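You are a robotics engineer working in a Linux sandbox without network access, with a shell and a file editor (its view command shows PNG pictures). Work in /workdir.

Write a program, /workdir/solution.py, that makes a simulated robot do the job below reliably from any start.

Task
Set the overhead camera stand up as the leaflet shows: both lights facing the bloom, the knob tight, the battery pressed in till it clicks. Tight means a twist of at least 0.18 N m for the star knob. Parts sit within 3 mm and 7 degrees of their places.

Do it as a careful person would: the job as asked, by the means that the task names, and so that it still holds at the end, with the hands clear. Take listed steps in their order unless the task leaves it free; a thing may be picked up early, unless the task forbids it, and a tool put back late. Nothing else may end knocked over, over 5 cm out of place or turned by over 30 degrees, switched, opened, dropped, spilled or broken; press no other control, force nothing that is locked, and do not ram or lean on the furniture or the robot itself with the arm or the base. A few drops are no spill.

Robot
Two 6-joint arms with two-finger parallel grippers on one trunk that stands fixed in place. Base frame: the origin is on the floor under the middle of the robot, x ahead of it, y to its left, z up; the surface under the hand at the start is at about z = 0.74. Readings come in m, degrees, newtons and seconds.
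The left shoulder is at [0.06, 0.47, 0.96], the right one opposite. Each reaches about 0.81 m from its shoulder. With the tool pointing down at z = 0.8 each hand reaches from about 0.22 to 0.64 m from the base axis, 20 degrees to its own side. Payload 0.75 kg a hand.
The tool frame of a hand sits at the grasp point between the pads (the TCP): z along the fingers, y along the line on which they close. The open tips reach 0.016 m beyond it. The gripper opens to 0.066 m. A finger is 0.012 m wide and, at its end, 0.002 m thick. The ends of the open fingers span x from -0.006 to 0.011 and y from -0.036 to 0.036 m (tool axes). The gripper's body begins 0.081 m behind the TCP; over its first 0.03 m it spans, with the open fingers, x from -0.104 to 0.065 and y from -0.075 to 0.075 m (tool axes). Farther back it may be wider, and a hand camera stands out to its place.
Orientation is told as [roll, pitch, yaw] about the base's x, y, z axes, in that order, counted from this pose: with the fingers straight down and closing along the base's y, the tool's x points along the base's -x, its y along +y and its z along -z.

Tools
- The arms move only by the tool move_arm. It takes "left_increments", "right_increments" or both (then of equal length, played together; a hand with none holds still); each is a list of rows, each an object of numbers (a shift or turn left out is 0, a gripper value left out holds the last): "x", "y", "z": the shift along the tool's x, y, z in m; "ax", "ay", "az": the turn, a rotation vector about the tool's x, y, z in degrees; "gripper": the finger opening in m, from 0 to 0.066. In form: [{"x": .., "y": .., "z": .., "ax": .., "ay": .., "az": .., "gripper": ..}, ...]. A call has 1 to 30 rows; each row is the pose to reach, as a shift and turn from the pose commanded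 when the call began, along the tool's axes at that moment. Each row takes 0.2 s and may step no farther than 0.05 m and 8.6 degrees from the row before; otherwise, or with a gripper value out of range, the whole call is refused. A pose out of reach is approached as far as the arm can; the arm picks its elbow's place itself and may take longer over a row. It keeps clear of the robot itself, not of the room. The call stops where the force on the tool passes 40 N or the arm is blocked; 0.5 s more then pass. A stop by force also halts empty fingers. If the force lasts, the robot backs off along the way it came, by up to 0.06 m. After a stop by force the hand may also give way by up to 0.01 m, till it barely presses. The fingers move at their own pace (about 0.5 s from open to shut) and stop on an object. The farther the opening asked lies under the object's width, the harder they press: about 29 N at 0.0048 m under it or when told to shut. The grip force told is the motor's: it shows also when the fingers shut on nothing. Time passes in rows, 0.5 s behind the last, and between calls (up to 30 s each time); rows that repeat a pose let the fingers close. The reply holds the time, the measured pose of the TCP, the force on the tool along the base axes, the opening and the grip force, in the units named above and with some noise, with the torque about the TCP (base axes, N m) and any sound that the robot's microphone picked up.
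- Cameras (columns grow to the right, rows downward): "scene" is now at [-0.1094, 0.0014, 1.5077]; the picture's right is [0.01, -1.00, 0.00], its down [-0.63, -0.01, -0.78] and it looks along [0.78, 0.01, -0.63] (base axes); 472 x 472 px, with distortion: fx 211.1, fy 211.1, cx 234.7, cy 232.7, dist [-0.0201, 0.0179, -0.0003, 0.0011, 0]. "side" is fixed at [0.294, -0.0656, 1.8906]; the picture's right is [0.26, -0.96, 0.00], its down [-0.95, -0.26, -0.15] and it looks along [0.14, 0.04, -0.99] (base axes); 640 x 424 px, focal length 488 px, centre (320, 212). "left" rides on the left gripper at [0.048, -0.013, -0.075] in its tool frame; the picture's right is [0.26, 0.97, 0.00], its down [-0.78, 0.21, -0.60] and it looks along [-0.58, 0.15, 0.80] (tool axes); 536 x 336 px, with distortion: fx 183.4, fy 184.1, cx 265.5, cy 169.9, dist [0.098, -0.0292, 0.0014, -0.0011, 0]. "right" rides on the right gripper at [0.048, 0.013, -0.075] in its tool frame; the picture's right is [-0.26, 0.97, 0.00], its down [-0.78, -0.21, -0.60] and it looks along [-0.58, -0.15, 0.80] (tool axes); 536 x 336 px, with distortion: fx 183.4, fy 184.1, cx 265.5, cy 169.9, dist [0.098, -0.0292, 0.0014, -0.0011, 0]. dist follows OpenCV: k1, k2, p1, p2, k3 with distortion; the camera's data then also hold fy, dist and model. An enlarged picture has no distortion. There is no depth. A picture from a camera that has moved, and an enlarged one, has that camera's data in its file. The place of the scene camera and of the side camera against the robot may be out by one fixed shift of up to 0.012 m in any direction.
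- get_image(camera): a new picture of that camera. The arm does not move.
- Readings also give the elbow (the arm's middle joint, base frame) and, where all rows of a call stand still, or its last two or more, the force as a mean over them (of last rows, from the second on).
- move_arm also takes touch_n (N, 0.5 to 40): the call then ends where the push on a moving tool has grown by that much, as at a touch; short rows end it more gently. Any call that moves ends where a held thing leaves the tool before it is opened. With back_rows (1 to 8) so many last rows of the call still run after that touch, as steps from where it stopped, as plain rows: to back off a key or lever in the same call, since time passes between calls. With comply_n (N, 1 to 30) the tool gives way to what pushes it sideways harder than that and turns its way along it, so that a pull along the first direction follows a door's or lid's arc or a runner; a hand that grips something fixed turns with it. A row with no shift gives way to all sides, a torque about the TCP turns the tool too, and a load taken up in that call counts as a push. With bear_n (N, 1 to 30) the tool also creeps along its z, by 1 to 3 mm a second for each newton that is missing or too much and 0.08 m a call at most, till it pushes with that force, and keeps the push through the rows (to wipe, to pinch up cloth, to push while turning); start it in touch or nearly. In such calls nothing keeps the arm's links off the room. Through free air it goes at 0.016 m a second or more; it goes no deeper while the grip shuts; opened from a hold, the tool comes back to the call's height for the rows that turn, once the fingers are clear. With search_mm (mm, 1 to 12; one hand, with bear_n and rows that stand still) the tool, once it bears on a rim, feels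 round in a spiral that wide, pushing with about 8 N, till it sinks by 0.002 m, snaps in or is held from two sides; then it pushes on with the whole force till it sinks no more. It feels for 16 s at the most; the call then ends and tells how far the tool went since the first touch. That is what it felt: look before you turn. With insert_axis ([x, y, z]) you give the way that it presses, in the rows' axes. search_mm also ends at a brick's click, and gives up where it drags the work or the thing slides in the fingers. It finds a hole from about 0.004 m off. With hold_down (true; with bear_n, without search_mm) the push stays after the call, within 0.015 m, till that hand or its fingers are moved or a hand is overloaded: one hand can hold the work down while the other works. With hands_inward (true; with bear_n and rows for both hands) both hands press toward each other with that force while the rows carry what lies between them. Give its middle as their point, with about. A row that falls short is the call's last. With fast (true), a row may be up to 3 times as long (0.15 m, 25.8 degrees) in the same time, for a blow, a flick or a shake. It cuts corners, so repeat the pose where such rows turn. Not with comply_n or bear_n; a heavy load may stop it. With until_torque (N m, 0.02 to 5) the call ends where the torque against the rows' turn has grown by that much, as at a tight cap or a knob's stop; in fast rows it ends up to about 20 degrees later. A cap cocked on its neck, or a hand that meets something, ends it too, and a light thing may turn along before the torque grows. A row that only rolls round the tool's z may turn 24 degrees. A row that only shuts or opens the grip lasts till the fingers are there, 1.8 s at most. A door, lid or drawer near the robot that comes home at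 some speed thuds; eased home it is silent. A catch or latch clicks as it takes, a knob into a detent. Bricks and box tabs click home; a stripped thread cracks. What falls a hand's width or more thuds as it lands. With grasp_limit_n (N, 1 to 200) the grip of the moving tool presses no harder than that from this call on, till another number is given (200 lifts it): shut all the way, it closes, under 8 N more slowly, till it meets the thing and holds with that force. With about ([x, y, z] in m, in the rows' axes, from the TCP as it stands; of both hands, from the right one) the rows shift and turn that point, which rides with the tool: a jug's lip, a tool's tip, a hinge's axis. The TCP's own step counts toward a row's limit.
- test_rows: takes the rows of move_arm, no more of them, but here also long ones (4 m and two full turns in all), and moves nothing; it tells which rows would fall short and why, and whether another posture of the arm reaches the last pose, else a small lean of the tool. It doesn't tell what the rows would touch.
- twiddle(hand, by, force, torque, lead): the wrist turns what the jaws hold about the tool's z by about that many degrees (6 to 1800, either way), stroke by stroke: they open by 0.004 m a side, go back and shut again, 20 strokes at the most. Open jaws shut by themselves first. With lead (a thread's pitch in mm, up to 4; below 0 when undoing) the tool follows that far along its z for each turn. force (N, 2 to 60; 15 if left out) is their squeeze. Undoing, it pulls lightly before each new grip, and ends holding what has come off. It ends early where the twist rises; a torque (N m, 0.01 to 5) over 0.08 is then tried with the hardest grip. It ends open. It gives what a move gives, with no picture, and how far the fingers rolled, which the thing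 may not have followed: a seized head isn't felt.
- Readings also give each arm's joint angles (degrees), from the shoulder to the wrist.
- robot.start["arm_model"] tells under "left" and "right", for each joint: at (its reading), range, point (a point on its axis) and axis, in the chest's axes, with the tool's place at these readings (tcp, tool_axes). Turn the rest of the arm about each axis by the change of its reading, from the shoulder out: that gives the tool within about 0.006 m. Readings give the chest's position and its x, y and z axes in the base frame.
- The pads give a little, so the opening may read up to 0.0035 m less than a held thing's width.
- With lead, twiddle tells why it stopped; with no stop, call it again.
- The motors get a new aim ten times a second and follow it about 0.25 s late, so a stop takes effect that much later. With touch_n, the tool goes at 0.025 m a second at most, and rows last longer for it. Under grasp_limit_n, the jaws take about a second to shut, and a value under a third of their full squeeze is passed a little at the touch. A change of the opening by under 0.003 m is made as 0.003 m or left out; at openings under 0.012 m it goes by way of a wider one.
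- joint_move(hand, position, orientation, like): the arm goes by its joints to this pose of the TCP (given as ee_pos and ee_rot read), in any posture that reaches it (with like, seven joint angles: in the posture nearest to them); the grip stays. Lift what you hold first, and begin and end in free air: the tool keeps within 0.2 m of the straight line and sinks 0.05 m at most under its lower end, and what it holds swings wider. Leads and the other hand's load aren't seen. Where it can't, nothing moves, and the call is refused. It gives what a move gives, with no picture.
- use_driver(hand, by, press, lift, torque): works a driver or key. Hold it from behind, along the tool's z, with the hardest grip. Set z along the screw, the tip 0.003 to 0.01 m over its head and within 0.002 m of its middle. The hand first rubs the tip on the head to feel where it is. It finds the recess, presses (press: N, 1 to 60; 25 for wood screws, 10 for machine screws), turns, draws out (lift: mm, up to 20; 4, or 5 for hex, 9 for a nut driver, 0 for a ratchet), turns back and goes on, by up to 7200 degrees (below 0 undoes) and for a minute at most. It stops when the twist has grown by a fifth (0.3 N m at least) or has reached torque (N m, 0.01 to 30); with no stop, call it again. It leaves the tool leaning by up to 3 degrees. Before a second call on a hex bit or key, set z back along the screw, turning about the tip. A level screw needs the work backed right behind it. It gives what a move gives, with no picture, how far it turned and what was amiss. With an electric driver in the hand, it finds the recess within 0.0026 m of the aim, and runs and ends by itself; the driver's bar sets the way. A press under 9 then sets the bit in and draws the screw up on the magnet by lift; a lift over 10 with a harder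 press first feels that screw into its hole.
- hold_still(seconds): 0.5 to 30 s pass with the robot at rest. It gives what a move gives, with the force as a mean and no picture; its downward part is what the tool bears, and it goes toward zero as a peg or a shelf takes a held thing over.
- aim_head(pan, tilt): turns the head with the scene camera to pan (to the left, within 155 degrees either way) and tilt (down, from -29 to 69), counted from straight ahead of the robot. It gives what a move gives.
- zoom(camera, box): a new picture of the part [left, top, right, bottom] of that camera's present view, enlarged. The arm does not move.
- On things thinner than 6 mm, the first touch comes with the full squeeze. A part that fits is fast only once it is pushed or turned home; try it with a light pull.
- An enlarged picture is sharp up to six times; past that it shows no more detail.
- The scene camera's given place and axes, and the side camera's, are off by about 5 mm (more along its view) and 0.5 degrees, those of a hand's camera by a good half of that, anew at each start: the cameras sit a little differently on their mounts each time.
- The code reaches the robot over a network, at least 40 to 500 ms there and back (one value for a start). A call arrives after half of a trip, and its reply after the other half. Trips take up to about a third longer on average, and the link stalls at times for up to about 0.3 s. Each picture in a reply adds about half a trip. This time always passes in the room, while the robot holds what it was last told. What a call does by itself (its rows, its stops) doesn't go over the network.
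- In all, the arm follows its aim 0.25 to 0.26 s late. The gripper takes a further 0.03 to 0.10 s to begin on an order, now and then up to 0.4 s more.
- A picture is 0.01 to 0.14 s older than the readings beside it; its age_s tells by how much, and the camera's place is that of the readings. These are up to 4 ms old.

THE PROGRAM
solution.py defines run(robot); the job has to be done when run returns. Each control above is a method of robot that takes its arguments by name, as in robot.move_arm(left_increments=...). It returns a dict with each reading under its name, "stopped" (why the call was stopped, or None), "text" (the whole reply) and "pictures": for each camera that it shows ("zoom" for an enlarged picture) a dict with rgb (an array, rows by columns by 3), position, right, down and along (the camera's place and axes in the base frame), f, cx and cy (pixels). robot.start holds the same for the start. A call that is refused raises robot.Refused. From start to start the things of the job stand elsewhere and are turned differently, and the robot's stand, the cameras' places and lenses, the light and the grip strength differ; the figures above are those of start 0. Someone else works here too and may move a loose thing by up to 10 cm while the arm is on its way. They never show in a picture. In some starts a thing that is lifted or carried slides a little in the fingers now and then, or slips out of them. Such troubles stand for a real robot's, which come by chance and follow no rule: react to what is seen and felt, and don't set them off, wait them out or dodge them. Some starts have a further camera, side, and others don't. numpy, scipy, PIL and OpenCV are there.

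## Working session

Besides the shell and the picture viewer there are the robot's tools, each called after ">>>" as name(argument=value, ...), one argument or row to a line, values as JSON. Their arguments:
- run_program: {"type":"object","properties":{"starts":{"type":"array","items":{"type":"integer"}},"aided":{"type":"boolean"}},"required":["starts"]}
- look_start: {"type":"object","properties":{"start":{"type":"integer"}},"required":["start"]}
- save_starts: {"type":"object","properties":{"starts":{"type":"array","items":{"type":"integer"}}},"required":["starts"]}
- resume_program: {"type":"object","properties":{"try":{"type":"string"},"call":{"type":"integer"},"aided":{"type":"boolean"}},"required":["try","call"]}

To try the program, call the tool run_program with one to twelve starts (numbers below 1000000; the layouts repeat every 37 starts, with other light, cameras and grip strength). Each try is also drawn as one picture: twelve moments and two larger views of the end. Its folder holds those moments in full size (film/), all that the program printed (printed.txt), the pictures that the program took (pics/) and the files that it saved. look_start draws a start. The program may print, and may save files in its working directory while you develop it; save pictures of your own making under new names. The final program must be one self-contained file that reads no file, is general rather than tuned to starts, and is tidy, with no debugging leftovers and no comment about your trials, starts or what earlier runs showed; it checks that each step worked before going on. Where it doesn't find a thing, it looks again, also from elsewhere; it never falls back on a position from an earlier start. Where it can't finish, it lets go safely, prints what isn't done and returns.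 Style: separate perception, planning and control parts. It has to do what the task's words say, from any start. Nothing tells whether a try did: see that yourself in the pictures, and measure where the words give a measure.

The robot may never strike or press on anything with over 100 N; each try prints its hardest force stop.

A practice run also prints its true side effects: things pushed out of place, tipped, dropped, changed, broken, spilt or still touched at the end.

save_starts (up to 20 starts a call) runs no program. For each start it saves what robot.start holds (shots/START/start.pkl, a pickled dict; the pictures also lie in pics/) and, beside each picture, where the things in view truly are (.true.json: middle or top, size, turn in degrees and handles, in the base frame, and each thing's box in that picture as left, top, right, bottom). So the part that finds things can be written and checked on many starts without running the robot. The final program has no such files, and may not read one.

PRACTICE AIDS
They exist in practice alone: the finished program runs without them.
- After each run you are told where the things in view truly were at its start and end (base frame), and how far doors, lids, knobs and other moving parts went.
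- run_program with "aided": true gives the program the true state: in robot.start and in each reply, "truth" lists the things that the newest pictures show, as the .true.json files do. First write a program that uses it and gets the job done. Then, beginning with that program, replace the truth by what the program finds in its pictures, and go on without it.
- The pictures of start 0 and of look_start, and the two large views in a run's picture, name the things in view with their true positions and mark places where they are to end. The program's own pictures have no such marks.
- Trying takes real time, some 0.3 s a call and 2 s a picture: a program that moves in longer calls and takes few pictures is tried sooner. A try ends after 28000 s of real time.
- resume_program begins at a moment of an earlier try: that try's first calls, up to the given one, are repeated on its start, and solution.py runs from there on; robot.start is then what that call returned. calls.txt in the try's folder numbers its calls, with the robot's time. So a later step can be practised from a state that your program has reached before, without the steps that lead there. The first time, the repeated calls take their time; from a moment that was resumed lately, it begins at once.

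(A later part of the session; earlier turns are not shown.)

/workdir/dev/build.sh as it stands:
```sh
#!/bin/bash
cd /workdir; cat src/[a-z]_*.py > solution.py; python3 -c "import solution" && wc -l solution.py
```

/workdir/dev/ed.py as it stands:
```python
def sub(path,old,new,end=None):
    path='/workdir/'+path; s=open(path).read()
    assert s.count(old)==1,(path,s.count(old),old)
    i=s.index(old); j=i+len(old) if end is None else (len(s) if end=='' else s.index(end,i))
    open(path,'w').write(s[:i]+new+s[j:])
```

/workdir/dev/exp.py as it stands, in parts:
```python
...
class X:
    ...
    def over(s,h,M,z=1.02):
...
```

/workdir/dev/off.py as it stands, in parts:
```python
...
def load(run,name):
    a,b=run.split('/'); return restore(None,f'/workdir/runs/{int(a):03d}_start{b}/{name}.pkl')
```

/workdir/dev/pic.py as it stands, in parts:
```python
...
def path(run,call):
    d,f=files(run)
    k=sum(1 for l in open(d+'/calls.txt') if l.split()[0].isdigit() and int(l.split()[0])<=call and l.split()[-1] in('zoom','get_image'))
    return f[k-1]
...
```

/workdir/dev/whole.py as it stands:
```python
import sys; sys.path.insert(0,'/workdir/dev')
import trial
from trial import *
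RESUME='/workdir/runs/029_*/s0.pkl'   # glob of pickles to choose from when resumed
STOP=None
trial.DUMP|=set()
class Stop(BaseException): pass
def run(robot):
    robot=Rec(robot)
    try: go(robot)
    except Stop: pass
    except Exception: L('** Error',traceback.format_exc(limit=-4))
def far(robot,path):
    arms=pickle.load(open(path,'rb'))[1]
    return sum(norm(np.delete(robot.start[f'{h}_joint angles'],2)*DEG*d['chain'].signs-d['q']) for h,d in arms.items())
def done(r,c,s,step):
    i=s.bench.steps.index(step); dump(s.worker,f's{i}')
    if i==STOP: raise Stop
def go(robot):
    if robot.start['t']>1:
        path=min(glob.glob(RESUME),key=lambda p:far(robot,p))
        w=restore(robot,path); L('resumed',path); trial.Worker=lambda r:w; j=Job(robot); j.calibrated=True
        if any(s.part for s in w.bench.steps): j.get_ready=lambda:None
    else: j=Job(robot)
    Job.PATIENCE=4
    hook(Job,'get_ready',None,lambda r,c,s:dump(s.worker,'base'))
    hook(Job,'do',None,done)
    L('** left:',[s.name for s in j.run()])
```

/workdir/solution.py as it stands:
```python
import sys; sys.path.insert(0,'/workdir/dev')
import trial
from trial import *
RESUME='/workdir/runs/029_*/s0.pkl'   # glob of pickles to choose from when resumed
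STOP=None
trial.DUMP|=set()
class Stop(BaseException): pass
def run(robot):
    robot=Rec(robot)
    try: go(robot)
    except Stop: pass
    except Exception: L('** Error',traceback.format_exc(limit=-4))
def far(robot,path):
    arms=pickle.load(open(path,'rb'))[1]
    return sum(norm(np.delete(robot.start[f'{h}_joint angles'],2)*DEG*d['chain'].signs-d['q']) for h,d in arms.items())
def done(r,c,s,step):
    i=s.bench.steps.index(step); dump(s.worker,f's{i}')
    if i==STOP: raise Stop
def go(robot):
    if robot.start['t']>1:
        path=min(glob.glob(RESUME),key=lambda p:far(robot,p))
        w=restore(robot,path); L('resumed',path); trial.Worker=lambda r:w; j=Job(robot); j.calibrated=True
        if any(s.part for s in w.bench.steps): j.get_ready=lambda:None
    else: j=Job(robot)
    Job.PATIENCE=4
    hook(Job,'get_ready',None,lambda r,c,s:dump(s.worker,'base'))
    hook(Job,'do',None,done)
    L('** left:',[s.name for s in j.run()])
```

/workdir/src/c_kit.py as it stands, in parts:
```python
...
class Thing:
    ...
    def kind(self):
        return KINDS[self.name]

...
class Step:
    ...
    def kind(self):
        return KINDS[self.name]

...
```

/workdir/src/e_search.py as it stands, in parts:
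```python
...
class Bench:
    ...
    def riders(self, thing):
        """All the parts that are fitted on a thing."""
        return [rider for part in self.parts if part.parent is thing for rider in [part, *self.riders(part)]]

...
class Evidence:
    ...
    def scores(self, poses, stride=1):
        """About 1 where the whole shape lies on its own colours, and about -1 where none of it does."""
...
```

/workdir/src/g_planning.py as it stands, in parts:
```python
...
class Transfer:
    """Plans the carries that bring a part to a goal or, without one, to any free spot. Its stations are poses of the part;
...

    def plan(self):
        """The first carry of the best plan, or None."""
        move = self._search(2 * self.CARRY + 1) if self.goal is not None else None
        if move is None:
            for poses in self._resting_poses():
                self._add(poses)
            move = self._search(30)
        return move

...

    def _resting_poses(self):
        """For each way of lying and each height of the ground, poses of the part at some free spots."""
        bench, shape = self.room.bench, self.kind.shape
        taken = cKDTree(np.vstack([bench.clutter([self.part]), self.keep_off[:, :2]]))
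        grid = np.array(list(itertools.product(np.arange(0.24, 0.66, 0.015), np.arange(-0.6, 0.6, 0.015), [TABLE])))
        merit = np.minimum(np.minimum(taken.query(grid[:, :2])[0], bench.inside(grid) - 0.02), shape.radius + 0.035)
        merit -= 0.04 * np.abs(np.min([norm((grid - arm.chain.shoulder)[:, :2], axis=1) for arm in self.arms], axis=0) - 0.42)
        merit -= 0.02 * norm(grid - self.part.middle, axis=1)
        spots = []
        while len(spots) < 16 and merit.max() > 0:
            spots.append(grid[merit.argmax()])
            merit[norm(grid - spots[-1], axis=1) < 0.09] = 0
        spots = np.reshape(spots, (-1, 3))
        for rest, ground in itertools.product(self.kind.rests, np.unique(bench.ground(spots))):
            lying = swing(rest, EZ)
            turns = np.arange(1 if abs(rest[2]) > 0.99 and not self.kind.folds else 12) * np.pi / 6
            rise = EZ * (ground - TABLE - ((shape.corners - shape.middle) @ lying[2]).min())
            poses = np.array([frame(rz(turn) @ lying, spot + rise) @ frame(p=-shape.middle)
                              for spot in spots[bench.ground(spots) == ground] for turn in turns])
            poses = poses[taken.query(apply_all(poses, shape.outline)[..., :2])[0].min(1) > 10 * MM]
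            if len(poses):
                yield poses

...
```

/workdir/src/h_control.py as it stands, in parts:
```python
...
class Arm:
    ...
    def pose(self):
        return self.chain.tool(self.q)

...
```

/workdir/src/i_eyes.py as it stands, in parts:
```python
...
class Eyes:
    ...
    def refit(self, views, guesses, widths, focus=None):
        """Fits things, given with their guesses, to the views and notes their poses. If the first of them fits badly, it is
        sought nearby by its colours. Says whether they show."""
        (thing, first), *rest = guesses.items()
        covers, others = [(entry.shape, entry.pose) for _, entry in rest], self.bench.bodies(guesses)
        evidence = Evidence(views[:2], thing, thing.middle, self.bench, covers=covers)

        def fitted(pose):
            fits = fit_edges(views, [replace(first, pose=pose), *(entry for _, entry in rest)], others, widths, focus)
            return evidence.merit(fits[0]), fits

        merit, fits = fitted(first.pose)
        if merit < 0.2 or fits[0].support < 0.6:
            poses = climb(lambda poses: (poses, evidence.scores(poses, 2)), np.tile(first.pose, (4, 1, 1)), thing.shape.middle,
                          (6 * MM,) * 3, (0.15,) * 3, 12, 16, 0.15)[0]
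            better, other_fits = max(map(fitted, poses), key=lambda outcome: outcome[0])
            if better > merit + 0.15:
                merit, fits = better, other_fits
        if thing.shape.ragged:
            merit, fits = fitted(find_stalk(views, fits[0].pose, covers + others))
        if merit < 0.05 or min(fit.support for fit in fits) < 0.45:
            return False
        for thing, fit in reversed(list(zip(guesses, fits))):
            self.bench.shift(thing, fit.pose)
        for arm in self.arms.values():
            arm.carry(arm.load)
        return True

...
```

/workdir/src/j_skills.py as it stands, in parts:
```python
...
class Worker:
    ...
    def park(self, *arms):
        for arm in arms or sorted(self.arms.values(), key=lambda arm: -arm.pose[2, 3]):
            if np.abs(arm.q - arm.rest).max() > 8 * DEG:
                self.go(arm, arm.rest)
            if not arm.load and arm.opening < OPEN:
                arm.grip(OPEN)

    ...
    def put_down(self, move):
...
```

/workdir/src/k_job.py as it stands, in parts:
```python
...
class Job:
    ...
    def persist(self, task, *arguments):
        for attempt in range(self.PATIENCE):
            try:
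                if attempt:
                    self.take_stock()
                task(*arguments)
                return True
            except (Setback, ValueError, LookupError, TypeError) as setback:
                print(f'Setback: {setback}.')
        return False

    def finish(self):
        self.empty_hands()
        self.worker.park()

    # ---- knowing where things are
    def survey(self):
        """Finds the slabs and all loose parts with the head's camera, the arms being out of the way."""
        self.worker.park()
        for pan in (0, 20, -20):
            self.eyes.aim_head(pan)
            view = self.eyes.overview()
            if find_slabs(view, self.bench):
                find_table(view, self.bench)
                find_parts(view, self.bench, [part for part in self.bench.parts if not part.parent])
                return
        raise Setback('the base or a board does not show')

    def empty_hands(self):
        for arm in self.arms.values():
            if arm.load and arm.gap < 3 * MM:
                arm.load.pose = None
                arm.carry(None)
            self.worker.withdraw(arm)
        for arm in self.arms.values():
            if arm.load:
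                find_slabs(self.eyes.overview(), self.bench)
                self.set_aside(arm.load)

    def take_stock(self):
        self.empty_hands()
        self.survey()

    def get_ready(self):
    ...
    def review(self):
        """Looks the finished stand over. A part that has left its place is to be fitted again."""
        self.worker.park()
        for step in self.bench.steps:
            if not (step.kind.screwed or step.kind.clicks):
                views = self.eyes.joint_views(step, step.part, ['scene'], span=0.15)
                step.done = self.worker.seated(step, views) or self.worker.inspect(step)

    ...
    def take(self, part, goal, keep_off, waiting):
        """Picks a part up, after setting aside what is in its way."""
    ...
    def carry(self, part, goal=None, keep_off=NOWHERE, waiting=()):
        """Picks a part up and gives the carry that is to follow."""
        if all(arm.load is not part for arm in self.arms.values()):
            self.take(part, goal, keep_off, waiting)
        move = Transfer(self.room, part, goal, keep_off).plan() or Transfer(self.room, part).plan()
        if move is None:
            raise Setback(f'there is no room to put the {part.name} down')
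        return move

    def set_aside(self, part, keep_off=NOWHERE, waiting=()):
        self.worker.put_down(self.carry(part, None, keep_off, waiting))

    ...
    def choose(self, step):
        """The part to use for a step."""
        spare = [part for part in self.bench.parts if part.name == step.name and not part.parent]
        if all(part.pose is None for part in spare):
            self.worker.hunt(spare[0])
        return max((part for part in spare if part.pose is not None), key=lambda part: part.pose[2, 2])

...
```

```bash
cd /workdir; cat src/c_kit.py; sed -n '/^class Evidence/,/^def climb/p' src/e_search.py
```

```text
# ======================================================================================================================
# The kit: each part's shape, where it can be gripped, and where the leaflet puts it (dimensions in mm)
# ======================================================================================================================

@dataclass
class Pinch:
    """A place for the fingertips: its middle, the line on which they close, the width there, and how far past it they go."""
    point: tuple
    axis: np.ndarray
    width: float
    cost: float = 0.0
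    depths: tuple = (6, 1.5)


@dataclass(eq=False)
class Kind:
    """What is known of a sort of part. Its z runs up from its foot as it sits in the finished stand."""
    shape: Shape
    folds: int = 1              # turns about z that leave it the same; 0 for a round part
    rests: tuple = ()           # which of its directions point up as it lies steadily
    pinches: tuple = ()         # one of each set that looks alike
    foot: tuple = (0, 0, 0)     # the point at which it first meets the stand
    entry: float = 0.0          # how far above its place it is then
    squeeze: float = 200        # newtons
    push: float = 5             # newtons that ease it in
    reversible: bool = False    # either end may be up
    screwed: bool = False
    clicks: bool = False

    def twins(self, steps=12):
        """The changes of pose that make no difference."""
        count = self.folds or steps
        turns = [frame(rz(2 * np.pi * i / count)) for i in range(count)]
        flip = frame(rx(np.pi), self.shape.high[2] * EZ)
        return np.array(turns + [flip @ turn for turn in turns if self.reversible])

    def lies(self):
        """All directions that may point up, steadily or not, leaving out those that look alike."""
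        lies, twins = [], self.twins()[:, :3, :3]
        for up in (*self.rests, EZ, -EZ, EY, -EY, EX, -EX):
            if all((twins @ up @ other).max() < 0.95 for other in lies):
                lies.append(up)
        return lies

    def like(self, pose, other):
        """The twin of the pose that is turned most like the other pose."""
        twins = pose @ self.twins(1)
        if not self.folds:
            twins = np.array([twin @ frame(rz(heading(inv(twin) @ other))) for twin in twins])
        return twins[np.einsum('nij,ij->n', twins[:, :3, :3], other[:3, :3]).argmax()]

    def levelled(self, pose):
        """The same pose, but for a round part with its x level."""
        return pose if self.folds else pose @ frame(rz(np.arctan2(-pose[2, 0], pose[2, 1])))

    def gap(self, pose, other):
        """How far apart the part's middles are at two poses, and how far it is turned between them."""
        pose = self.like(pose, other)
        return norm(apply(pose, self.shape.middle) - apply(other, self.shape.middle)), norm(offset(pose, other)[3:])

    def same(self, pose, other, shift, turn):
        return bool(np.all(np.less(self.gap(pose, other), (shift, turn))))


def with_sockets(shape):
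    shape.spacing = 2 * MM
    shape.box((35, 35), (10, 45), 'dark', (0, 65), foot=False).rectangle((21, 21), 45, (0, 65))
    for x in (-96, 96):
        shape.box((23, 31), (10, 26), 'dark', (x, -40), foot=False).rectangle((5, 13), 26, (x, -40))
    return shape.cylinder(6, (10, 16), 'steel', (0, -40), rims=(1,))


def base_kind():
    shape = with_sockets(Shape(4).box((250, 190), (0, 10), 'plate', foot=False))
    pinches = [Pinch((0, 65, 29), axis, 35, depths=(8,)) for axis in (EX, EY)]
    pinches += [Pinch((x, -40, 20), axis, width, 2, (4,)) for x in (-96, 96) for axis, width in ((EX, 23), (EY, 31))]
    return Kind(shape.finish(900), pinches=pinches)


def parts_board_kind():
    shape = Shape(5).box((240, 280), (0, 18), 'board', foot=False)
    shape.spacing = 2.5 * MM
    shape.box((31, 31), (18, 48), 'board', (40, 80), foot=False)
    for place in ((75, -25), (-5, -20)):
        shape.cylinder(5, (18, 26), 'board', place, rims=(1,))
    return Kind(shape.finish(900))


def gear_board_kind():
    shape = Shape(5).box((230, 260), (0, 18), 'board', foot=False)
    shape.spacing = 2.5 * MM
    shape.box((39, 25), (18, 26), 'board', (25, 0), foot=False).circle(26, 18, (-55, -65)).circle(8, 18, (70, -75))
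    return Kind(shape.rectangle((5, 13), 18, (-60, 70)).rectangle((5, 13), 18, (60, 70)).finish(900))


def plinth_kind():
    shape = Shape(2.5).cylinder(56, (0, 20), 'white').circle(5, 20).circle(7, 0)
    pinches = [Pinch((0, 0, 11), EX, 56), Pinch((14, 0, 10), EZ, 20, 0.5)]
    return Kind(shape.finish(), 0, (EZ, -EZ, EY), pinches, entry=6 * MM)


def bloom_kind():
    shape = Shape(0.8).turned([(1, 0), (2.8, 0.1), (4, 1.5), (4, 13)], 'stalk', rims=()).turned([(10, 13), (15, 18)], 'stalk', rims=())
    shape.spacing, shape.ragged = 2 * MM, {'stalk': 0, 'petal': 1.5 * MM}
    shape.turned([(16, 18), (32, 22), (41, 29), (46.5, 40), (26, 47)], 'petal', rims=())
    rests = (-EZ, unit(np.array([0, 1, 0.8])))
    return Kind(shape.finish(), 0, rests, [Pinch((0, 0, 36), EX, 44)], entry=13 * MM, squeeze=13, push=1.5)


def light_kind():
    shape = Shape(1.5).box((4, 12), (0, 14), 'steel').box((14, 20), (14, 18), 'dark')
    shape.cylinder(8, (18, 54), 'steel', rims=()).soft_box((16, 46), (54, 94), 3, 'dark')
    shape.loop([(8, -20.3, 56.8), (8, 20.3, 56.8), (8, 20.3, 91.2), (8, -20.3, 91.2)])
    shape.patch((7.9, -20.3, 56.8), (8, 20.3, 91.2), 'led')
    pinches = [Pinch((0, 0, z), axis, width, cost) for z, cost in ((66, 0), (80, 0.2)) for axis, width in ((EX, 16), (EY, 46))]
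    return Kind(shape.finish(), 1, (EX, -EX, -EZ), pinches + [Pinch((0, 0, 34), axis, 8, 0.8) for axis in (EX, EY)], entry=14 * MM)


def column_kind():
    shape = Shape(3).box((20, 20), (0, 150), 'mirror')
    shape.spacing = 1.5 * MM
    shape.box((12, 12), (150, 161), 'steel', foot=False).cylinder(6, (161, 175), 'steel', rims=(1,))
    pinches = [Pinch((0, 0, z), EX, 20, cost, (6,)) for z, cost in ((60, 0), (80, 0.4), (115, 1.5))]
    return Kind(shape.finish(), 4, (EX,), pinches, entry=35 * MM)


def boom_kind():
    shape = Shape(3).box((48, 205), (0, 12), 'blue')
    shape.spacing = 2 * MM
    for y in (-98.3, -56.7):
        shape.box((48, 4), (12, 18), 'blue', (0, y), foot=False)
    for z in (0, 12):
        shape.circle(25, z, (0, -77.5)).rectangle((13, 13), z, (0, 27.5))
    shape.circle(7, 12, (0, -24.5)).cylinder(7, (12, 28), 'steel', (0, 83.5), rims=(1,))
    pinches = [Pinch((0, y, 7), EX, 48, abs(y - 18) / 25, (5, 2)) for y in (18, 5, -12, 38)]
    return Kind(shape.finish(700), 1, (EZ,), pinches, (0, 27.5 * MM, 0), entry=11 * MM)


def knob_kind():
    shape = Shape(1.5).cylinder(24, (0, 12), 'red', rims=(0,)).lobed(6, 0.8, ((15.65, 13), (15.65, 24), (14.05, 27)), 'red')
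    pinches = [Pinch((0, 0, 19), EY, 30.5, depths=(4, 0)), Pinch((0, 0, 19), EX, 32.5, 0.6, (4, 0)), Pinch((0, 0, 6), EX, 24, 0.5)]
    return Kind(shape.finish(), 6, (EZ, -EZ, EY), pinches, entry=13 * MM, screwed=True)


def weight_kind():
    shape = Shape(2).cylinder(36.5, (0, 20), 'brass').circle(8, 0).circle(8, 20)
    pinches = [Pinch((0, 0, 10), EX, 36.5, depths=(5, 1.5)), Pinch((0, 10, 10), EZ, 20, 0.5)]
    return Kind(shape.finish(), 0, (EZ,), pinches, entry=16 * MM, reversible=True)


def camera_kind():
    shape = Shape(2).box((52, 36), (14, 46), 'white').cylinder(24, (0, 14), 'dark').rectangle((29, 15), 46)
    for y in (-18, 18):
        shape.loop([(-20.2, y, 18), (20.2, y, 18), (20.2, y, 42), (-20.2, y, 42)])
        shape.patch((-20.2, y - 0.1, 18), (20.2, y + 0.1, 42), 'dark')
    shape.patch((-14.5, -7.5, 45.9), (14.5, 7.5, 46), 'hollow')
    pinches = [Pinch((0, 0, z), axis, width, cost) for z, cost in ((30, 0), (37, 0.2)) for axis, width in ((EX, 52), (EY, 36))]
    return Kind(shape.finish(), 2, (EZ, -EZ, EX, EY), pinches, entry=14 * MM)


def battery_kind():
    shape = Shape(1.5).box((28, 14), (0, 25), 'teal').box((28, 14), (25, 31), 'dark', foot=False)
    pinches = [Pinch((0, 0, z), axis, width, cost) for z, cost in ((25, 0), (18, 0)) for axis, width in ((EX, 28), (EY, 14))]
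    return Kind(shape.finish(), 2, (EZ, -EZ, EX, EY), pinches, entry=16 * MM, clicks=True)


def microphone_kind():
    shape = Shape(1.5).turned([(4, 0), (6, 2), (6, 10)], 'steel', rims=(0,)).cylinder(14, (10, 32), 'dark', rims=(0,))
    shape.turned([(18, 32), (21, 34), (21, 53), (17, 57), (8, 60)], 'dark')
    return Kind(shape.finish(), 0, (EY,), [Pinch((0, 0, 21), EX, 14, 0.2), Pinch((0, 0, 42), EX, 21)], entry=10 * MM)


KINDS = {'base': base_kind(), 'parts board': parts_board_kind(), 'gear board': gear_board_kind(),
         'plinth': plinth_kind(), 'bloom': bloom_kind(), 'light': light_kind(), 'column': column_kind(),
         'boom': boom_kind(), 'knob': knob_kind(), 'counterweight': weight_kind(), 'camera': camera_kind(),
         'battery': battery_kind(), 'microphone': microphone_kind()}
SLABS = ('base', 'parts board', 'gear board')
BOARDS, BOARD_HEIGHT = SLABS[1:], 18 * MM
SOCKETS = with_sockets(Shape()).finish(200)

# The leaflet's steps in order: the part, what it goes on, and its place there. The lights' faces are on their +x.
LEAFLET = (('plinth', 'base', at(0, -40, 10)),
           ('bloom', 'plinth', at(0, 0, 7)),
           ('light', 'base', at(96, -40, 12, turn=np.pi)),
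           ('light', 'base', at(-96, -40, 12)),
           ('column', 'base', at(0, 65, 10)),
           ('boom', 'column', at(0, -27.5, 150)),
           ('knob', 'column', at(0, 0, 162)),
           ('counterweight', 'boom', at(0, 83.5, 12)),
           ('camera', 'boom', at(0, -77.5, -2)),
           ('battery', 'camera', at(0, 0, 30)),
           ('microphone', 'boom', at(0, -24.5, 2)))

# The holders on the boards, in which parts may stand.
HOLDERS = {'plinth': [('parts board', at(75, -100, 18))],
           'bloom': [('parts board', at(-10, -100, 5))],
           'column': [('parts board', at(40, 80, 18))],
           'counterweight': [('parts board', at(75, -25, 18))],
           'knob': [('parts board', at(-5, -20, 18))],
           'light': [('gear board', at(x, 70, 4, turn=turn)) for x in (-60, 60) for turn in (0, np.pi)],
           'camera': [('gear board', at(-55, -65, 4, turn=turn)) for turn in np.arange(12) * np.pi / 12],
           'battery': [('gear board', at(25, 0, 18))],
           'microphone': [('gear board', at(70, -75, 8))]}


@dataclass(eq=False)
class Thing:
    name: str
    pose: np.ndarray = None     # None while it is not known where it is
    parent: 'Thing' = None      # what it sits on, once it is fitted
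    examined: bool = False      # whether its pose comes from a close look
    mirages: tuple = ()         # places where it seemed to be but was not

    @property
    def kind(self):
        return KINDS[self.name]

    @property
    def shape(self):
        return self.kind.shape

    @property
    def middle(self):
        return apply(self.pose, self.shape.middle)


@dataclass(eq=False)
class Step:
    """One of the leaflet's steps."""
    name: str
    parent: Thing
    place: np.ndarray
    part: Thing = None          # the part that has been fitted
    done: bool = False

    @property
    def kind(self):
        return KINDS[self.name]

    @property
    def target(self):
        return self.parent.pose @ self.place

    @property
    def mouth(self):
        """Where the part's foot goes in."""
        return apply(self.target, self.kind.foot + self.kind.entry * EZ)

    def miss(self, pose):
        """Where the foot of the part at this pose is from its place, along the axes of that."""
        foot = np.array(self.kind.foot, float)
        return (apply(pose, foot) - apply(self.kind.like(self.target, pose), foot)) @ self.target[:3, :3]

    def astray(self, pose):
        """How far from the middle of the mouth the axis of the part at this pose passes."""
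        foot = apply(self.kind.like(pose, self.target), np.array(self.kind.foot, float))
        return norm(np.cross(self.mouth - foot, pose[:3, 2]))

    def entered(self, pose):
        """Whether the foot of the part at this pose has passed the mouth."""
        depth = self.kind.entry - self.miss(pose)[2]
        return depth > 2.5 * MM and self.astray(pose) < 2 * MM + 0.4 * depth

    def seats(self, pose):
        """Whether the part at this pose is in its place; a screwed one only has to sit on its thread."""
        kind = self.kind
        turn = angle(pose[:3, 2], self.target[:3, 2]) if kind.screwed else kind.gap(pose, self.target)[1]
        return (self.astray(pose) < 5 * MM and self.miss(pose)[2] < (11 if kind.screwed else 3) * MM
                and turn < (15 if kind.shape.ragged else 9) * DEG)

    def assign(self, part):
        """Notes that a part is on, or with None, that it is off again."""
        if self.part:
            self.part.parent, self.part.examined, self.done = None, False, False
        self.part = part
        if part:
            part.parent = self.parent
class Evidence:
    """How well poses of one shape agree with the colours in some views; what other things explain counts for nothing."""

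    PIXEL = 1.2 * MM
    FAINT = ('steel', 'mirror')

    def __init__(self, views, thing, near, bench, others=(), covers=()):
        self.shape, self.views, self.bench, self.layers = thing.shape, views, bench, []
        self.bare = [~hidden_by(covers, view.eye, apply(thing.pose if covers else np.eye(4), thing.shape.skin)) for view in views]
        self.colours, self.index = np.unique(thing.shape.skin_colours, return_inverse=True)
        for view in views:
            pixel = norm(near - view.eye) / view.f
            known = view.silhouette(others) | bench.foreign(view)
            layers = [np.where(known, -0.1, self._layer(view, colour, pixel)).astype(np.float32) for colour in self.colours]
            size = tuple(np.maximum(view.size * min(pixel / self.PIXEL, 1), 8).astype(int).tolist())
            layers = [cv2.resize(layer, size, interpolation=cv2.INTER_AREA) for layer in layers]
            self.layers.append(np.pad(layers, ((0, 0), (1, 1), (1, 1)), constant_values=-0.1))

    def _layer(self, view, colour, pixel):
        palette, base = view.palette, self.bench['base']
        layer = palette['steel' if colour in self.FAINT else colour]
        if colour == 'led':
            dots = ramp(cv2.morphologyEx(palette.tones[..., 1], cv2.MORPH_BLACKHAT, disc(3.5 * MM / pixel)), 0.1, 0.2)
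            layer = cv2.morphologyEx((layer * dots).astype(np.float32), cv2.MORPH_CLOSE, disc(3.5 * MM / pixel))
            return 2 * cv2.dilate(layer, disc(1.5 * MM / pixel)) - 1
        if colour in ('blue', 'brass'):
            layer = layer * (1 - 0.8 * bulk(layer, 0.036 / pixel))
        if colour in self.FAINT + ('white', 'dark'):
            plate = view.silhouette([(base.shape, base.pose)])
            if plate.any():
                contrast = palette.tones[..., 2] - np.median(palette.tones[..., 2][plate])
                layer = layer * np.where(plate, ramp(-contrast if colour == 'dark' else contrast, 0.25, 0.55), 1)
        return {'steel': 2 * layer - 0.6, 'mirror': 0.5 * layer - 0.05}.get(colour, 2 * layer - 1)

    def scores(self, poses, stride=1):
        """About 1 where the whole shape lies on its own colours, and about -1 where none of it does."""
        shape, total = self.shape, 0
        normals, index = shape.skin_normals[::stride], self.index[::stride]
        points = apply_all(poses, shape.skin[::stride])
        below = np.maximum(TABLE + BOARD_HEIGHT - 2 * MM - points[..., 2:], 0)
        for view, layers, bare in zip(self.views, self.layers, self.bare):
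            sight = view.eye - apply_all(poses, shape.middle[None])
            towards = unit((sight @ poses[:, :3, :3])[:, 0])
            weights = np.maximum(towards @ normals.T, 0) * shape.exposure[(towards @ SIGHT_LINES.T).argmax(1), ::stride]
            weights *= bare[::stride]
            low = (below[..., 0] > 0) & (weights > 0)
            weights[low] *= self.bench.ground((points + below * sight / sight[..., 2:])[low]) < TABLE + BOARD_HEIGHT
            size = np.array(layers.shape[:0:-1]) - 2
            pixels = np.clip((view.project(points) + 0.5) * (size / view.size) + 1, 0, size + 1).astype(int)
            total = total + (weights * layers[index, pixels[..., 1], pixels[..., 0]]).sum(1)
        return total * 4 / len(index) / len(self.views)

    def merit(self, fit):
        """How well both the colours and the edges bear out a fit; above 0 for a likely one."""
        shown = np.sqrt(min(fit.count / len(self.views) / max(0.4 * len(self.shape.edge_points), 50), 1))
        return self.scores(fit.pose[None])[0] + fit.support * shown - 0.4

    def peaks(self, count):
        """The pixels of the first view around which the shape's colours are thickest, and the shape's point for them."""
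        shares = np.bincount(self.index) * np.where(np.isin(self.colours, self.FAINT), 1e-3, 1)
        layer = cv2.GaussianBlur(np.maximum(self.layers[0][shares > 0.25 * shares.max()].max(0), 0), (0, 0), 5)
        peaks = []
        while len(peaks) < count and layer.max() > 0.1:
            row, column = np.unravel_index(layer.argmax(), layer.shape)
            peaks.append((column - 0.5, row - 0.5))
            cv2.circle(layer, (int(column), int(row)), int(max(0.4 * self.shape.radius, 0.02) / self.PIXEL), 0, -1)
        heart = np.average(self.shape.skin, 0, (shares > 0.25 * shares.max())[self.index])
        return np.reshape(peaks, (-1, 2)) * self.views[0].size / (np.array(layer.shape[::-1]) - 2), heart


def climb(score, poses, pivot, shifts, turns, rounds, children, finest):
```

```bash
cd /workdir; grep -n "rests" src/*.py | grep -v "^src/c_kit"; sed -n '/^class Bench/,/^def find_table/p' src/e_search.py; sed -n '/^def find_part(/,$p' src/e_search.py
```

```text
src/e_search.py:318:    rests = np.array([twin[:3, :3].T @ rest for rest in kind.rests for twin in kind.twins()])
src/e_search.py:329:        level = np.arccos(np.clip((poses[:, 2, :3] @ rests.T).max(1), -1, 1))
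src/e_search.py:359:        merit = evidence.merit(fit) + 0.25 * (i >= loose) - 0.1 * ramp((rests @ fit.pose[2, :3]).max(), 0, -1)
src/g_planning.py:240:        for rest, ground in itertools.product(self.kind.rests, np.unique(bench.ground(spots))):
class Bench:
    """What is known of the table and of all that stands on it."""

    def __init__(self):
        self.slabs = {name: Thing(name) for name in SLABS}
        self.parts = [Thing(name) for name, _, _ in LEAFLET]
        self.steps = [Step(name, self[parent], place) for name, parent, place in LEAFLET]
        self.front = self.wall = self.leaflet = self.bare = None

    def __getitem__(self, name):
        return self.slabs.get(name) or next(part for part in self.parts if part.name == name)

    def things(self, but=()):
        return [thing for thing in [*self.slabs.values(), *self.parts] if thing.pose is not None and thing not in but]

    def bodies(self, but=()):
        return [(thing.shape, thing.pose) for thing in self.things(but)]

    def loose(self, but=()):
        """The parts whose places are known and that are not fitted yet."""
        return [part for part in self.parts if part.pose is not None and not part.parent and part not in but]

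    def neighbours(self, part, pose, within):
        """The loose parts that are within a distance of a part at a pose, the nearest first."""
        gaps = {other: clearance([(other.shape, other.pose)], [(part.shape, pose)]) for other in self.loose([part])}
        return sorted((other for other in gaps if gaps[other] < within), key=gaps.get)

    def burdens(self, part):
        """The loose parts that would be raised or toppled if a part were lifted."""
        def gap(other, lift):
            return clearance([(other.shape, other.pose)], [(part.shape, moved(part.pose, lift * EZ))])

        return [other for other in self.neighbours(part, part.pose, 0.02)
                if min(gap(other, lift) for lift in (0.006, 0.012, 0.02, 0.03, 0.04)) < min(gap(other, 0), 0) - 1.5 * MM]

    def riders(self, thing):
        """All the parts that are fitted on a thing."""
        return [rider for part in self.parts if part.parent is thing for rider in [part, *self.riders(part)]]

    def shift(self, thing, pose):
        """Moves a thing together with all that is fitted on it."""
        for rider in self.riders(thing):
            rider.pose = pose @ inv(thing.pose) @ rider.pose
        thing.pose = pose

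    def ground(self, points, margin=0.0):
        """The height of the table, or of the slab on it, under each point."""
        heights = np.full(points.shape[:-1], TABLE)
        for slab in self.slabs.values():
            if slab.pose is not None:
                top = slab.shape.solids[0].corners.max(0) + (margin, margin, 0)
                local = (points[..., :2] - slab.pose[:2, 3]) @ slab.pose[:2, :2]
                heights[(np.abs(local[..., 0]) < top[0]) & (np.abs(local[..., 1]) < top[1])] = TABLE + top[2]
        return heights

    def heights(self, shape, poses):
        """How far a shape is above the ground at each of the poses."""
        points = apply_all(poses, shape.outline)
        return (points[..., 2] - self.ground(points, -2 * MM)).min(1)

    def inside(self, points):
        """How far the points lie from the table's front edge and from the wall."""
        return np.minimum(points[..., 0] - self.front, points[..., 1] - self.wall)

    def holders(self, name):
        return [self.slabs[board].pose @ place for board, place in HOLDERS.get(name, ()) if self.slabs[board].pose is not None]

    def clutter(self, but):
        """Points on the table, in plan, that nothing should be put on: parts, rims, holes, cloths."""
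        points = [apply(thing.pose, thing.shape.edge_points if thing.name in BOARDS else thing.shape.cloud) for thing in self.things(but)]
        points += [pose[None, :3, 3] for name in HOLDERS for pose in self.holders(name)]
        covered = self.bare.places(np.argwhere(cv2.morphologyEx((self.bare.grid < 0.5).astype(np.uint8), cv2.MORPH_OPEN, disc(6))))
        return np.vstack([np.vstack(points)[:, :2], covered[self.ground(covered) == TABLE][::3]])

    def foreign(self, view):
        """Which pixels show something off the table, or the leaflet."""
        pixels = np.stack(np.meshgrid(*(np.arange(0, n, 8) for n in view.size)), -1) + 3.5
        points = view.on_level(pixels, TABLE)
        off = (self.inside(points) < 0.004) | (points[..., 1] > 0.66) | (points[..., 0] > 0.95)
        off = np.kron(off, np.ones((8, 8), bool))[:view.size[1], :view.size[0]]
        return off | view.silhouette([(self.leaflet, np.eye(4))] if self.leaflet else [])


def find_table(view, bench):
def find_part(views, thing, bench, near=None, within=0.06, off_base=False):
    """Searches the views for a part, anywhere or near a point; gives the best fit and its score, or None and 0."""
    kind, shape, eye = thing.kind, thing.shape, views[0].eye
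    others = bench.bodies([thing, *bench.slabs.values()]) + [(bench['base'].shape if off_base else SOCKETS, bench['base'].pose)]
    evidence = Evidence(views, thing, np.array([0.45, 0, TABLE]) if near is None else near, bench, others)
    pixels, heart = evidence.peaks(7 if near is None else 3)
    seeds, holders = views[0].on_level(pixels, TABLE + 0.012), bench.holders(thing.name)
    if near is not None:
        seeds = np.vstack([near, seeds[norm(seeds - near, axis=1) < within + norm(heart - shape.middle)]])
        holders = [pose for pose in holders if norm(apply(pose, shape.middle) - near) < within]
    rests = np.array([twin[:3, :3].T @ rest for rest in kind.rests for twin in kind.twins()])

    def lowered(poses):
        """The poses moved along the line of sight till they lie on the ground."""
        for _ in range(2):
            sight = apply_all(poses, shape.middle[None])[:, 0] - eye
            poses = moved(poses, sight * (-bench.heights(shape, poses) / sight[:, 2])[:, None])
        return poses

    def score(poses):
        poses = lowered(poses) if len(views) == 1 else poses
        level = np.arccos(np.clip((poses[:, 2, :3] @ rests.T).max(1), -1, 1))
        height = bench.heights(shape, poses)
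        odd = 0.15 * np.minimum(level, 0.8) + 3 * np.minimum(np.abs(height), 0.05) + 20 * np.maximum(-height - 3 * MM, 0)
        return poses, evidence.scores(poses, 3) - odd - disbelief(poses)

    def disbelief(poses):
        middles = apply_all(poses, shape.middle[None])[:, 0]
        return sum((0.4 * (norm(middles - mirage, axis=1) < 0.04) for mirage in thing.mirages if near is None), 0 * middles[:, 0])

    starts = []
    for seed, rest in itertools.product(seeds, kind.lies):
        rotations = np.array([rz(turn) @ swing(rest, EZ) for turn in np.arange(36) * np.pi / 18])
        poses = lowered(frames(rotations, seed - rotations @ heart))
        starts += list(poses[evidence.scores(poses, 3).reshape(4, 9).argmax(1) + 9 * np.arange(4)])
    candidates = []
    if starts:
        reach = max(0.25 * shape.radius, 7 * MM)
        poses, scores = climb(score, np.array(starts), heart, (reach, reach, 0.7 * reach), (0.25, 0.25, 0.3), 6, 16, 0.4)
        poses, scores = climb(score, poses[np.argsort(-scores)[:20]], heart, (reach / 2,) * 3, (0.25, 0.25, 0.25), 16, 20, 0.1)
        for pose in poses[np.argsort(-scores)]:
            if len(candidates) < 5 and not any(thing.kind.same(pose, other.pose, 3 * MM, 15 * DEG) for other in candidates):
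                candidates.append(Fit(shape, pose, shifted_to(spread((5 * MM, 5 * MM, 2 * MM), 8 * DEG), pose[:3, :3] @ shape.middle)))
    if near is not None and thing.pose is not None:
        candidates.append(guess(thing, 3 * MM, 4 * DEG))
    loose = len(candidates)
    holders = sorted(holders, key=lambda pose: -evidence.scores(pose[None])[0])[:4]
    candidates += [Fit(shape, pose, spread(1.5 * MM, (1.5 * DEG, 1.5 * DEG, 8 * DEG))) for pose in holders]
    best = (None, 0)
    for i, candidate in enumerate(candidates):
        fit, = fit_edges(views, [candidate], bench.bodies([thing]), (3, 1.5) if len(views) == 1 else (7, 4, 2))
        merit = evidence.merit(fit) + 0.25 * (i >= loose) - 0.1 * ramp((rests @ fit.pose[2, :3]).max(), 0, -1)
        merit -= disbelief(fit.pose[None])[0]
        if merit > best[1]:
            best = (fit, merit)
    return best


SEARCH_ORDER = ('boom', 'plinth', 'bloom', 'knob', 'column', 'counterweight', 'camera', 'battery', 'light', 'microphone')


def still_there(view, part, bench):
    """Whether a view of the whole table shows a part at the pose that is noted for it."""
    fit, = fit_edges([view], [guess(part, 2 * MM, 2 * DEG)], bench.bodies([part]), (3, 1.5))
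    merit = Evidence([view], part, part.middle, bench).merit(fit)
    return merit > 0.45 and part.kind.same(fit.pose, part.pose, 4 * MM, 6 * DEG)


def find_parts(view, bench, parts):
    """Searches a view of the whole table for the parts, the plainest first; those that do not show get no pose."""
    parts = [part for part in parts if part.pose is None or not still_there(view, part, bench)]
    for part in parts:
        part.pose, part.examined = None, False
    for off_base, part in itertools.product((True, False), sorted(parts, key=lambda part: SEARCH_ORDER.index(part.name))):
        if part.pose is None:
            fit, merit = find_part([view], part, bench, off_base=off_base)
            part.pose = fit.pose if merit > 0.1 else None
```

```bash
cd /workdir; cat > /tmp/e.py <<'EOF'
import sys; sys.path.insert(0,'/workdir/dev')
from ed import sub
sub('src/i_eyes.py',"""        if merit < 0.05 or min(fit.support for fit in fits) < 0.45:
            return False
""","""        sparse_but_sure = fits[0].count >= 30 and fits[0].support + evidence.scores(fits[0].pose[None])[0] > 0.55
        if merit < 0.05 and not sparse_but_sure or min(fit.support for fit in fits) < 0.45:
            return False
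""")
sub('src/g_planning.py',"""    def plan(self):
        \"\"\"The first carry of the best plan, or None.\"\"\"
""","""    def plan(self, rests=()):
        \"\"\"The first carry of the best plan, or None. The part may be put down in its steady ways, or in the given ones.\"\"\"
""")
sub('src/g_planning.py',"for poses in self._resting_poses():","for poses in self._resting_poses(rests or self.kind.rests):")
sub('src/g_planning.py',"def _resting_poses(self):","def _resting_poses(self, rests):")
sub('src/g_planning.py',"itertools.product(self.kind.rests, np.unique","itertools.product(rests, np.unique")
sub('src/k_job.py',"""                if attempt:
                    self.take_stock()
""","""                if attempt:
                    self.empty_hands(insist=attempt % 3 == 0)
                    self.survey()
""")
sub('src/k_job.py',"""        self.empty_hands()
        self.worker.park()
""","""        self.empty_hands(insist=True)
        self.worker.park()
""")
sub('src/k_job.py',"[part for part in self.bench.parts if not part.parent])","[part for part in self.bench.parts if not part.parent and not self.held(part)])")
sub('src/k_job.py',"""    def empty_hands(self):
""","""    def held(self, part):
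        return any(arm.load is part for arm in self.arms.values())

    def empty_hands(self, insist):
        \"\"\"Draws the hands back and puts down what they hold. A part that would not lie steadily is kept, unless one insists.\"\"\"
""")
sub('src/k_job.py',"""                self.set_aside(arm.load)

    def take_stock(self):
        self.empty_hands()
        self.survey()
""","""                move = Transfer(self.room, arm.load).plan() or insist and Transfer(self.room, arm.load).plan([arm.load.pose[2, :3]])
                if move:
                    self.worker.put_down(move)
""")
sub('src/k_job.py',"""        if all(arm.load is not part for arm in self.arms.values()):
            self.take(""","""        if not self.held(part):
            self.take(""")
sub('src/k_job.py',"key=lambda part: part.pose[2, 2])","key=lambda part: (self.held(part), part.pose[2, 2]))")
sub('src/k_job.py',"""            if not (step.kind.screwed or step.kind.clicks):""","""            if not (step.kind.screwed or step.kind.clicks or self.bench.riders(step.part)):""")
sub('src/k_job.py',"""Looks the finished stand over. A part that has left its place is to be fitted again.""","""Looks over the parts that nothing holds down. One that has left its place is to be fitted again.""")
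EOF
python3 /tmp/e.py; grep -n "take_stock" src/*.py dev/*.py; dev/build.sh; cp dev/whole.py solution.py; cat dev/sum.sh dev/lg.sh
```

```text
2727 solution.py
#!/bin/bash
# sum.sh run : one line per start with the call at which each step was saved, then the setbacks
for d in /workdir/runs/$(printf %03d $1)_start*; do
echo "${d##*_}: $(grep '== saved' $d/log.txt | awk '{printf "%s@%s ",$5,$1}') $(tail -1 $d/log.txt | awk '{print $1,$2}')"
grep -A${2:-0} '\*\*\|  !\|Error\|REFUSED' $d/log.txt | grep -v 'torque grew\|^--' | sed -E 's/^ *([0-9]+) +[0-9]+s +/   \1 /' | cut -c1-150
done
#!/bin/bash
# lg.sh run/start from to [pattern to drop]
f=/workdir/runs/$(printf %03d ${1%/*})_start${1#*/}/log.txt
awk -v a=${2:-0} -v b=${3:-99999} '{ if ($1 ~ /^[0-9]+$/) n=$1; if (n>=a && n<=b) print }' $f | grep -vE "${4:-refit (watch|measure_joint) [-0-9.]+ \||saved|calibrated|   (left|right|scene) }" | sed -E 's/^ *([0-9]+) +[0-9]+s +/\1 /; s/  +/ /g; s/\[ /[/g; s/ \]/]/g; s/\. /.0 /g' | cut -c1-${W:-200}
```

```bash
cd /workdir; cat > /tmp/e.py <<'EOF'
import sys; sys.path.insert(0,'/workdir/dev')
from ed import sub
sub('src/k_job.py',"""        for arm in self.arms.values():
            if arm.load:
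                find_slabs""","""        due = next((step.name for step in self.bench.steps if not step.done), None)
        for arm in self.arms.values():
            if arm.load:
                find_slabs""")
sub('src/k_job.py',"""                move = Transfer(self.room, arm.load).plan() or insist and Transfer(self.room, arm.load).plan([arm.load.pose[2, :3]])
""","""                move = Transfer(self.room, arm.load).plan()
                if not move and (insist or arm.load.name != due):
                    move = Transfer(self.room, arm.load).plan([arm.load.pose[2, :3]])
""")
sub('src/k_job.py',"A part that would not lie steadily is kept, unless one insists.","The part that is due is kept if it would not lie steadily.")
EOF
python3 /tmp/e.py; dev/build.sh; cp dev/whole.py solution.py; sed -i "s#runs/029_\*/s0.pkl#runs/034_*/*.pkl#" dev/whole.py; cp dev/whole.py solution.py
```

```text
2730 solution.py
```

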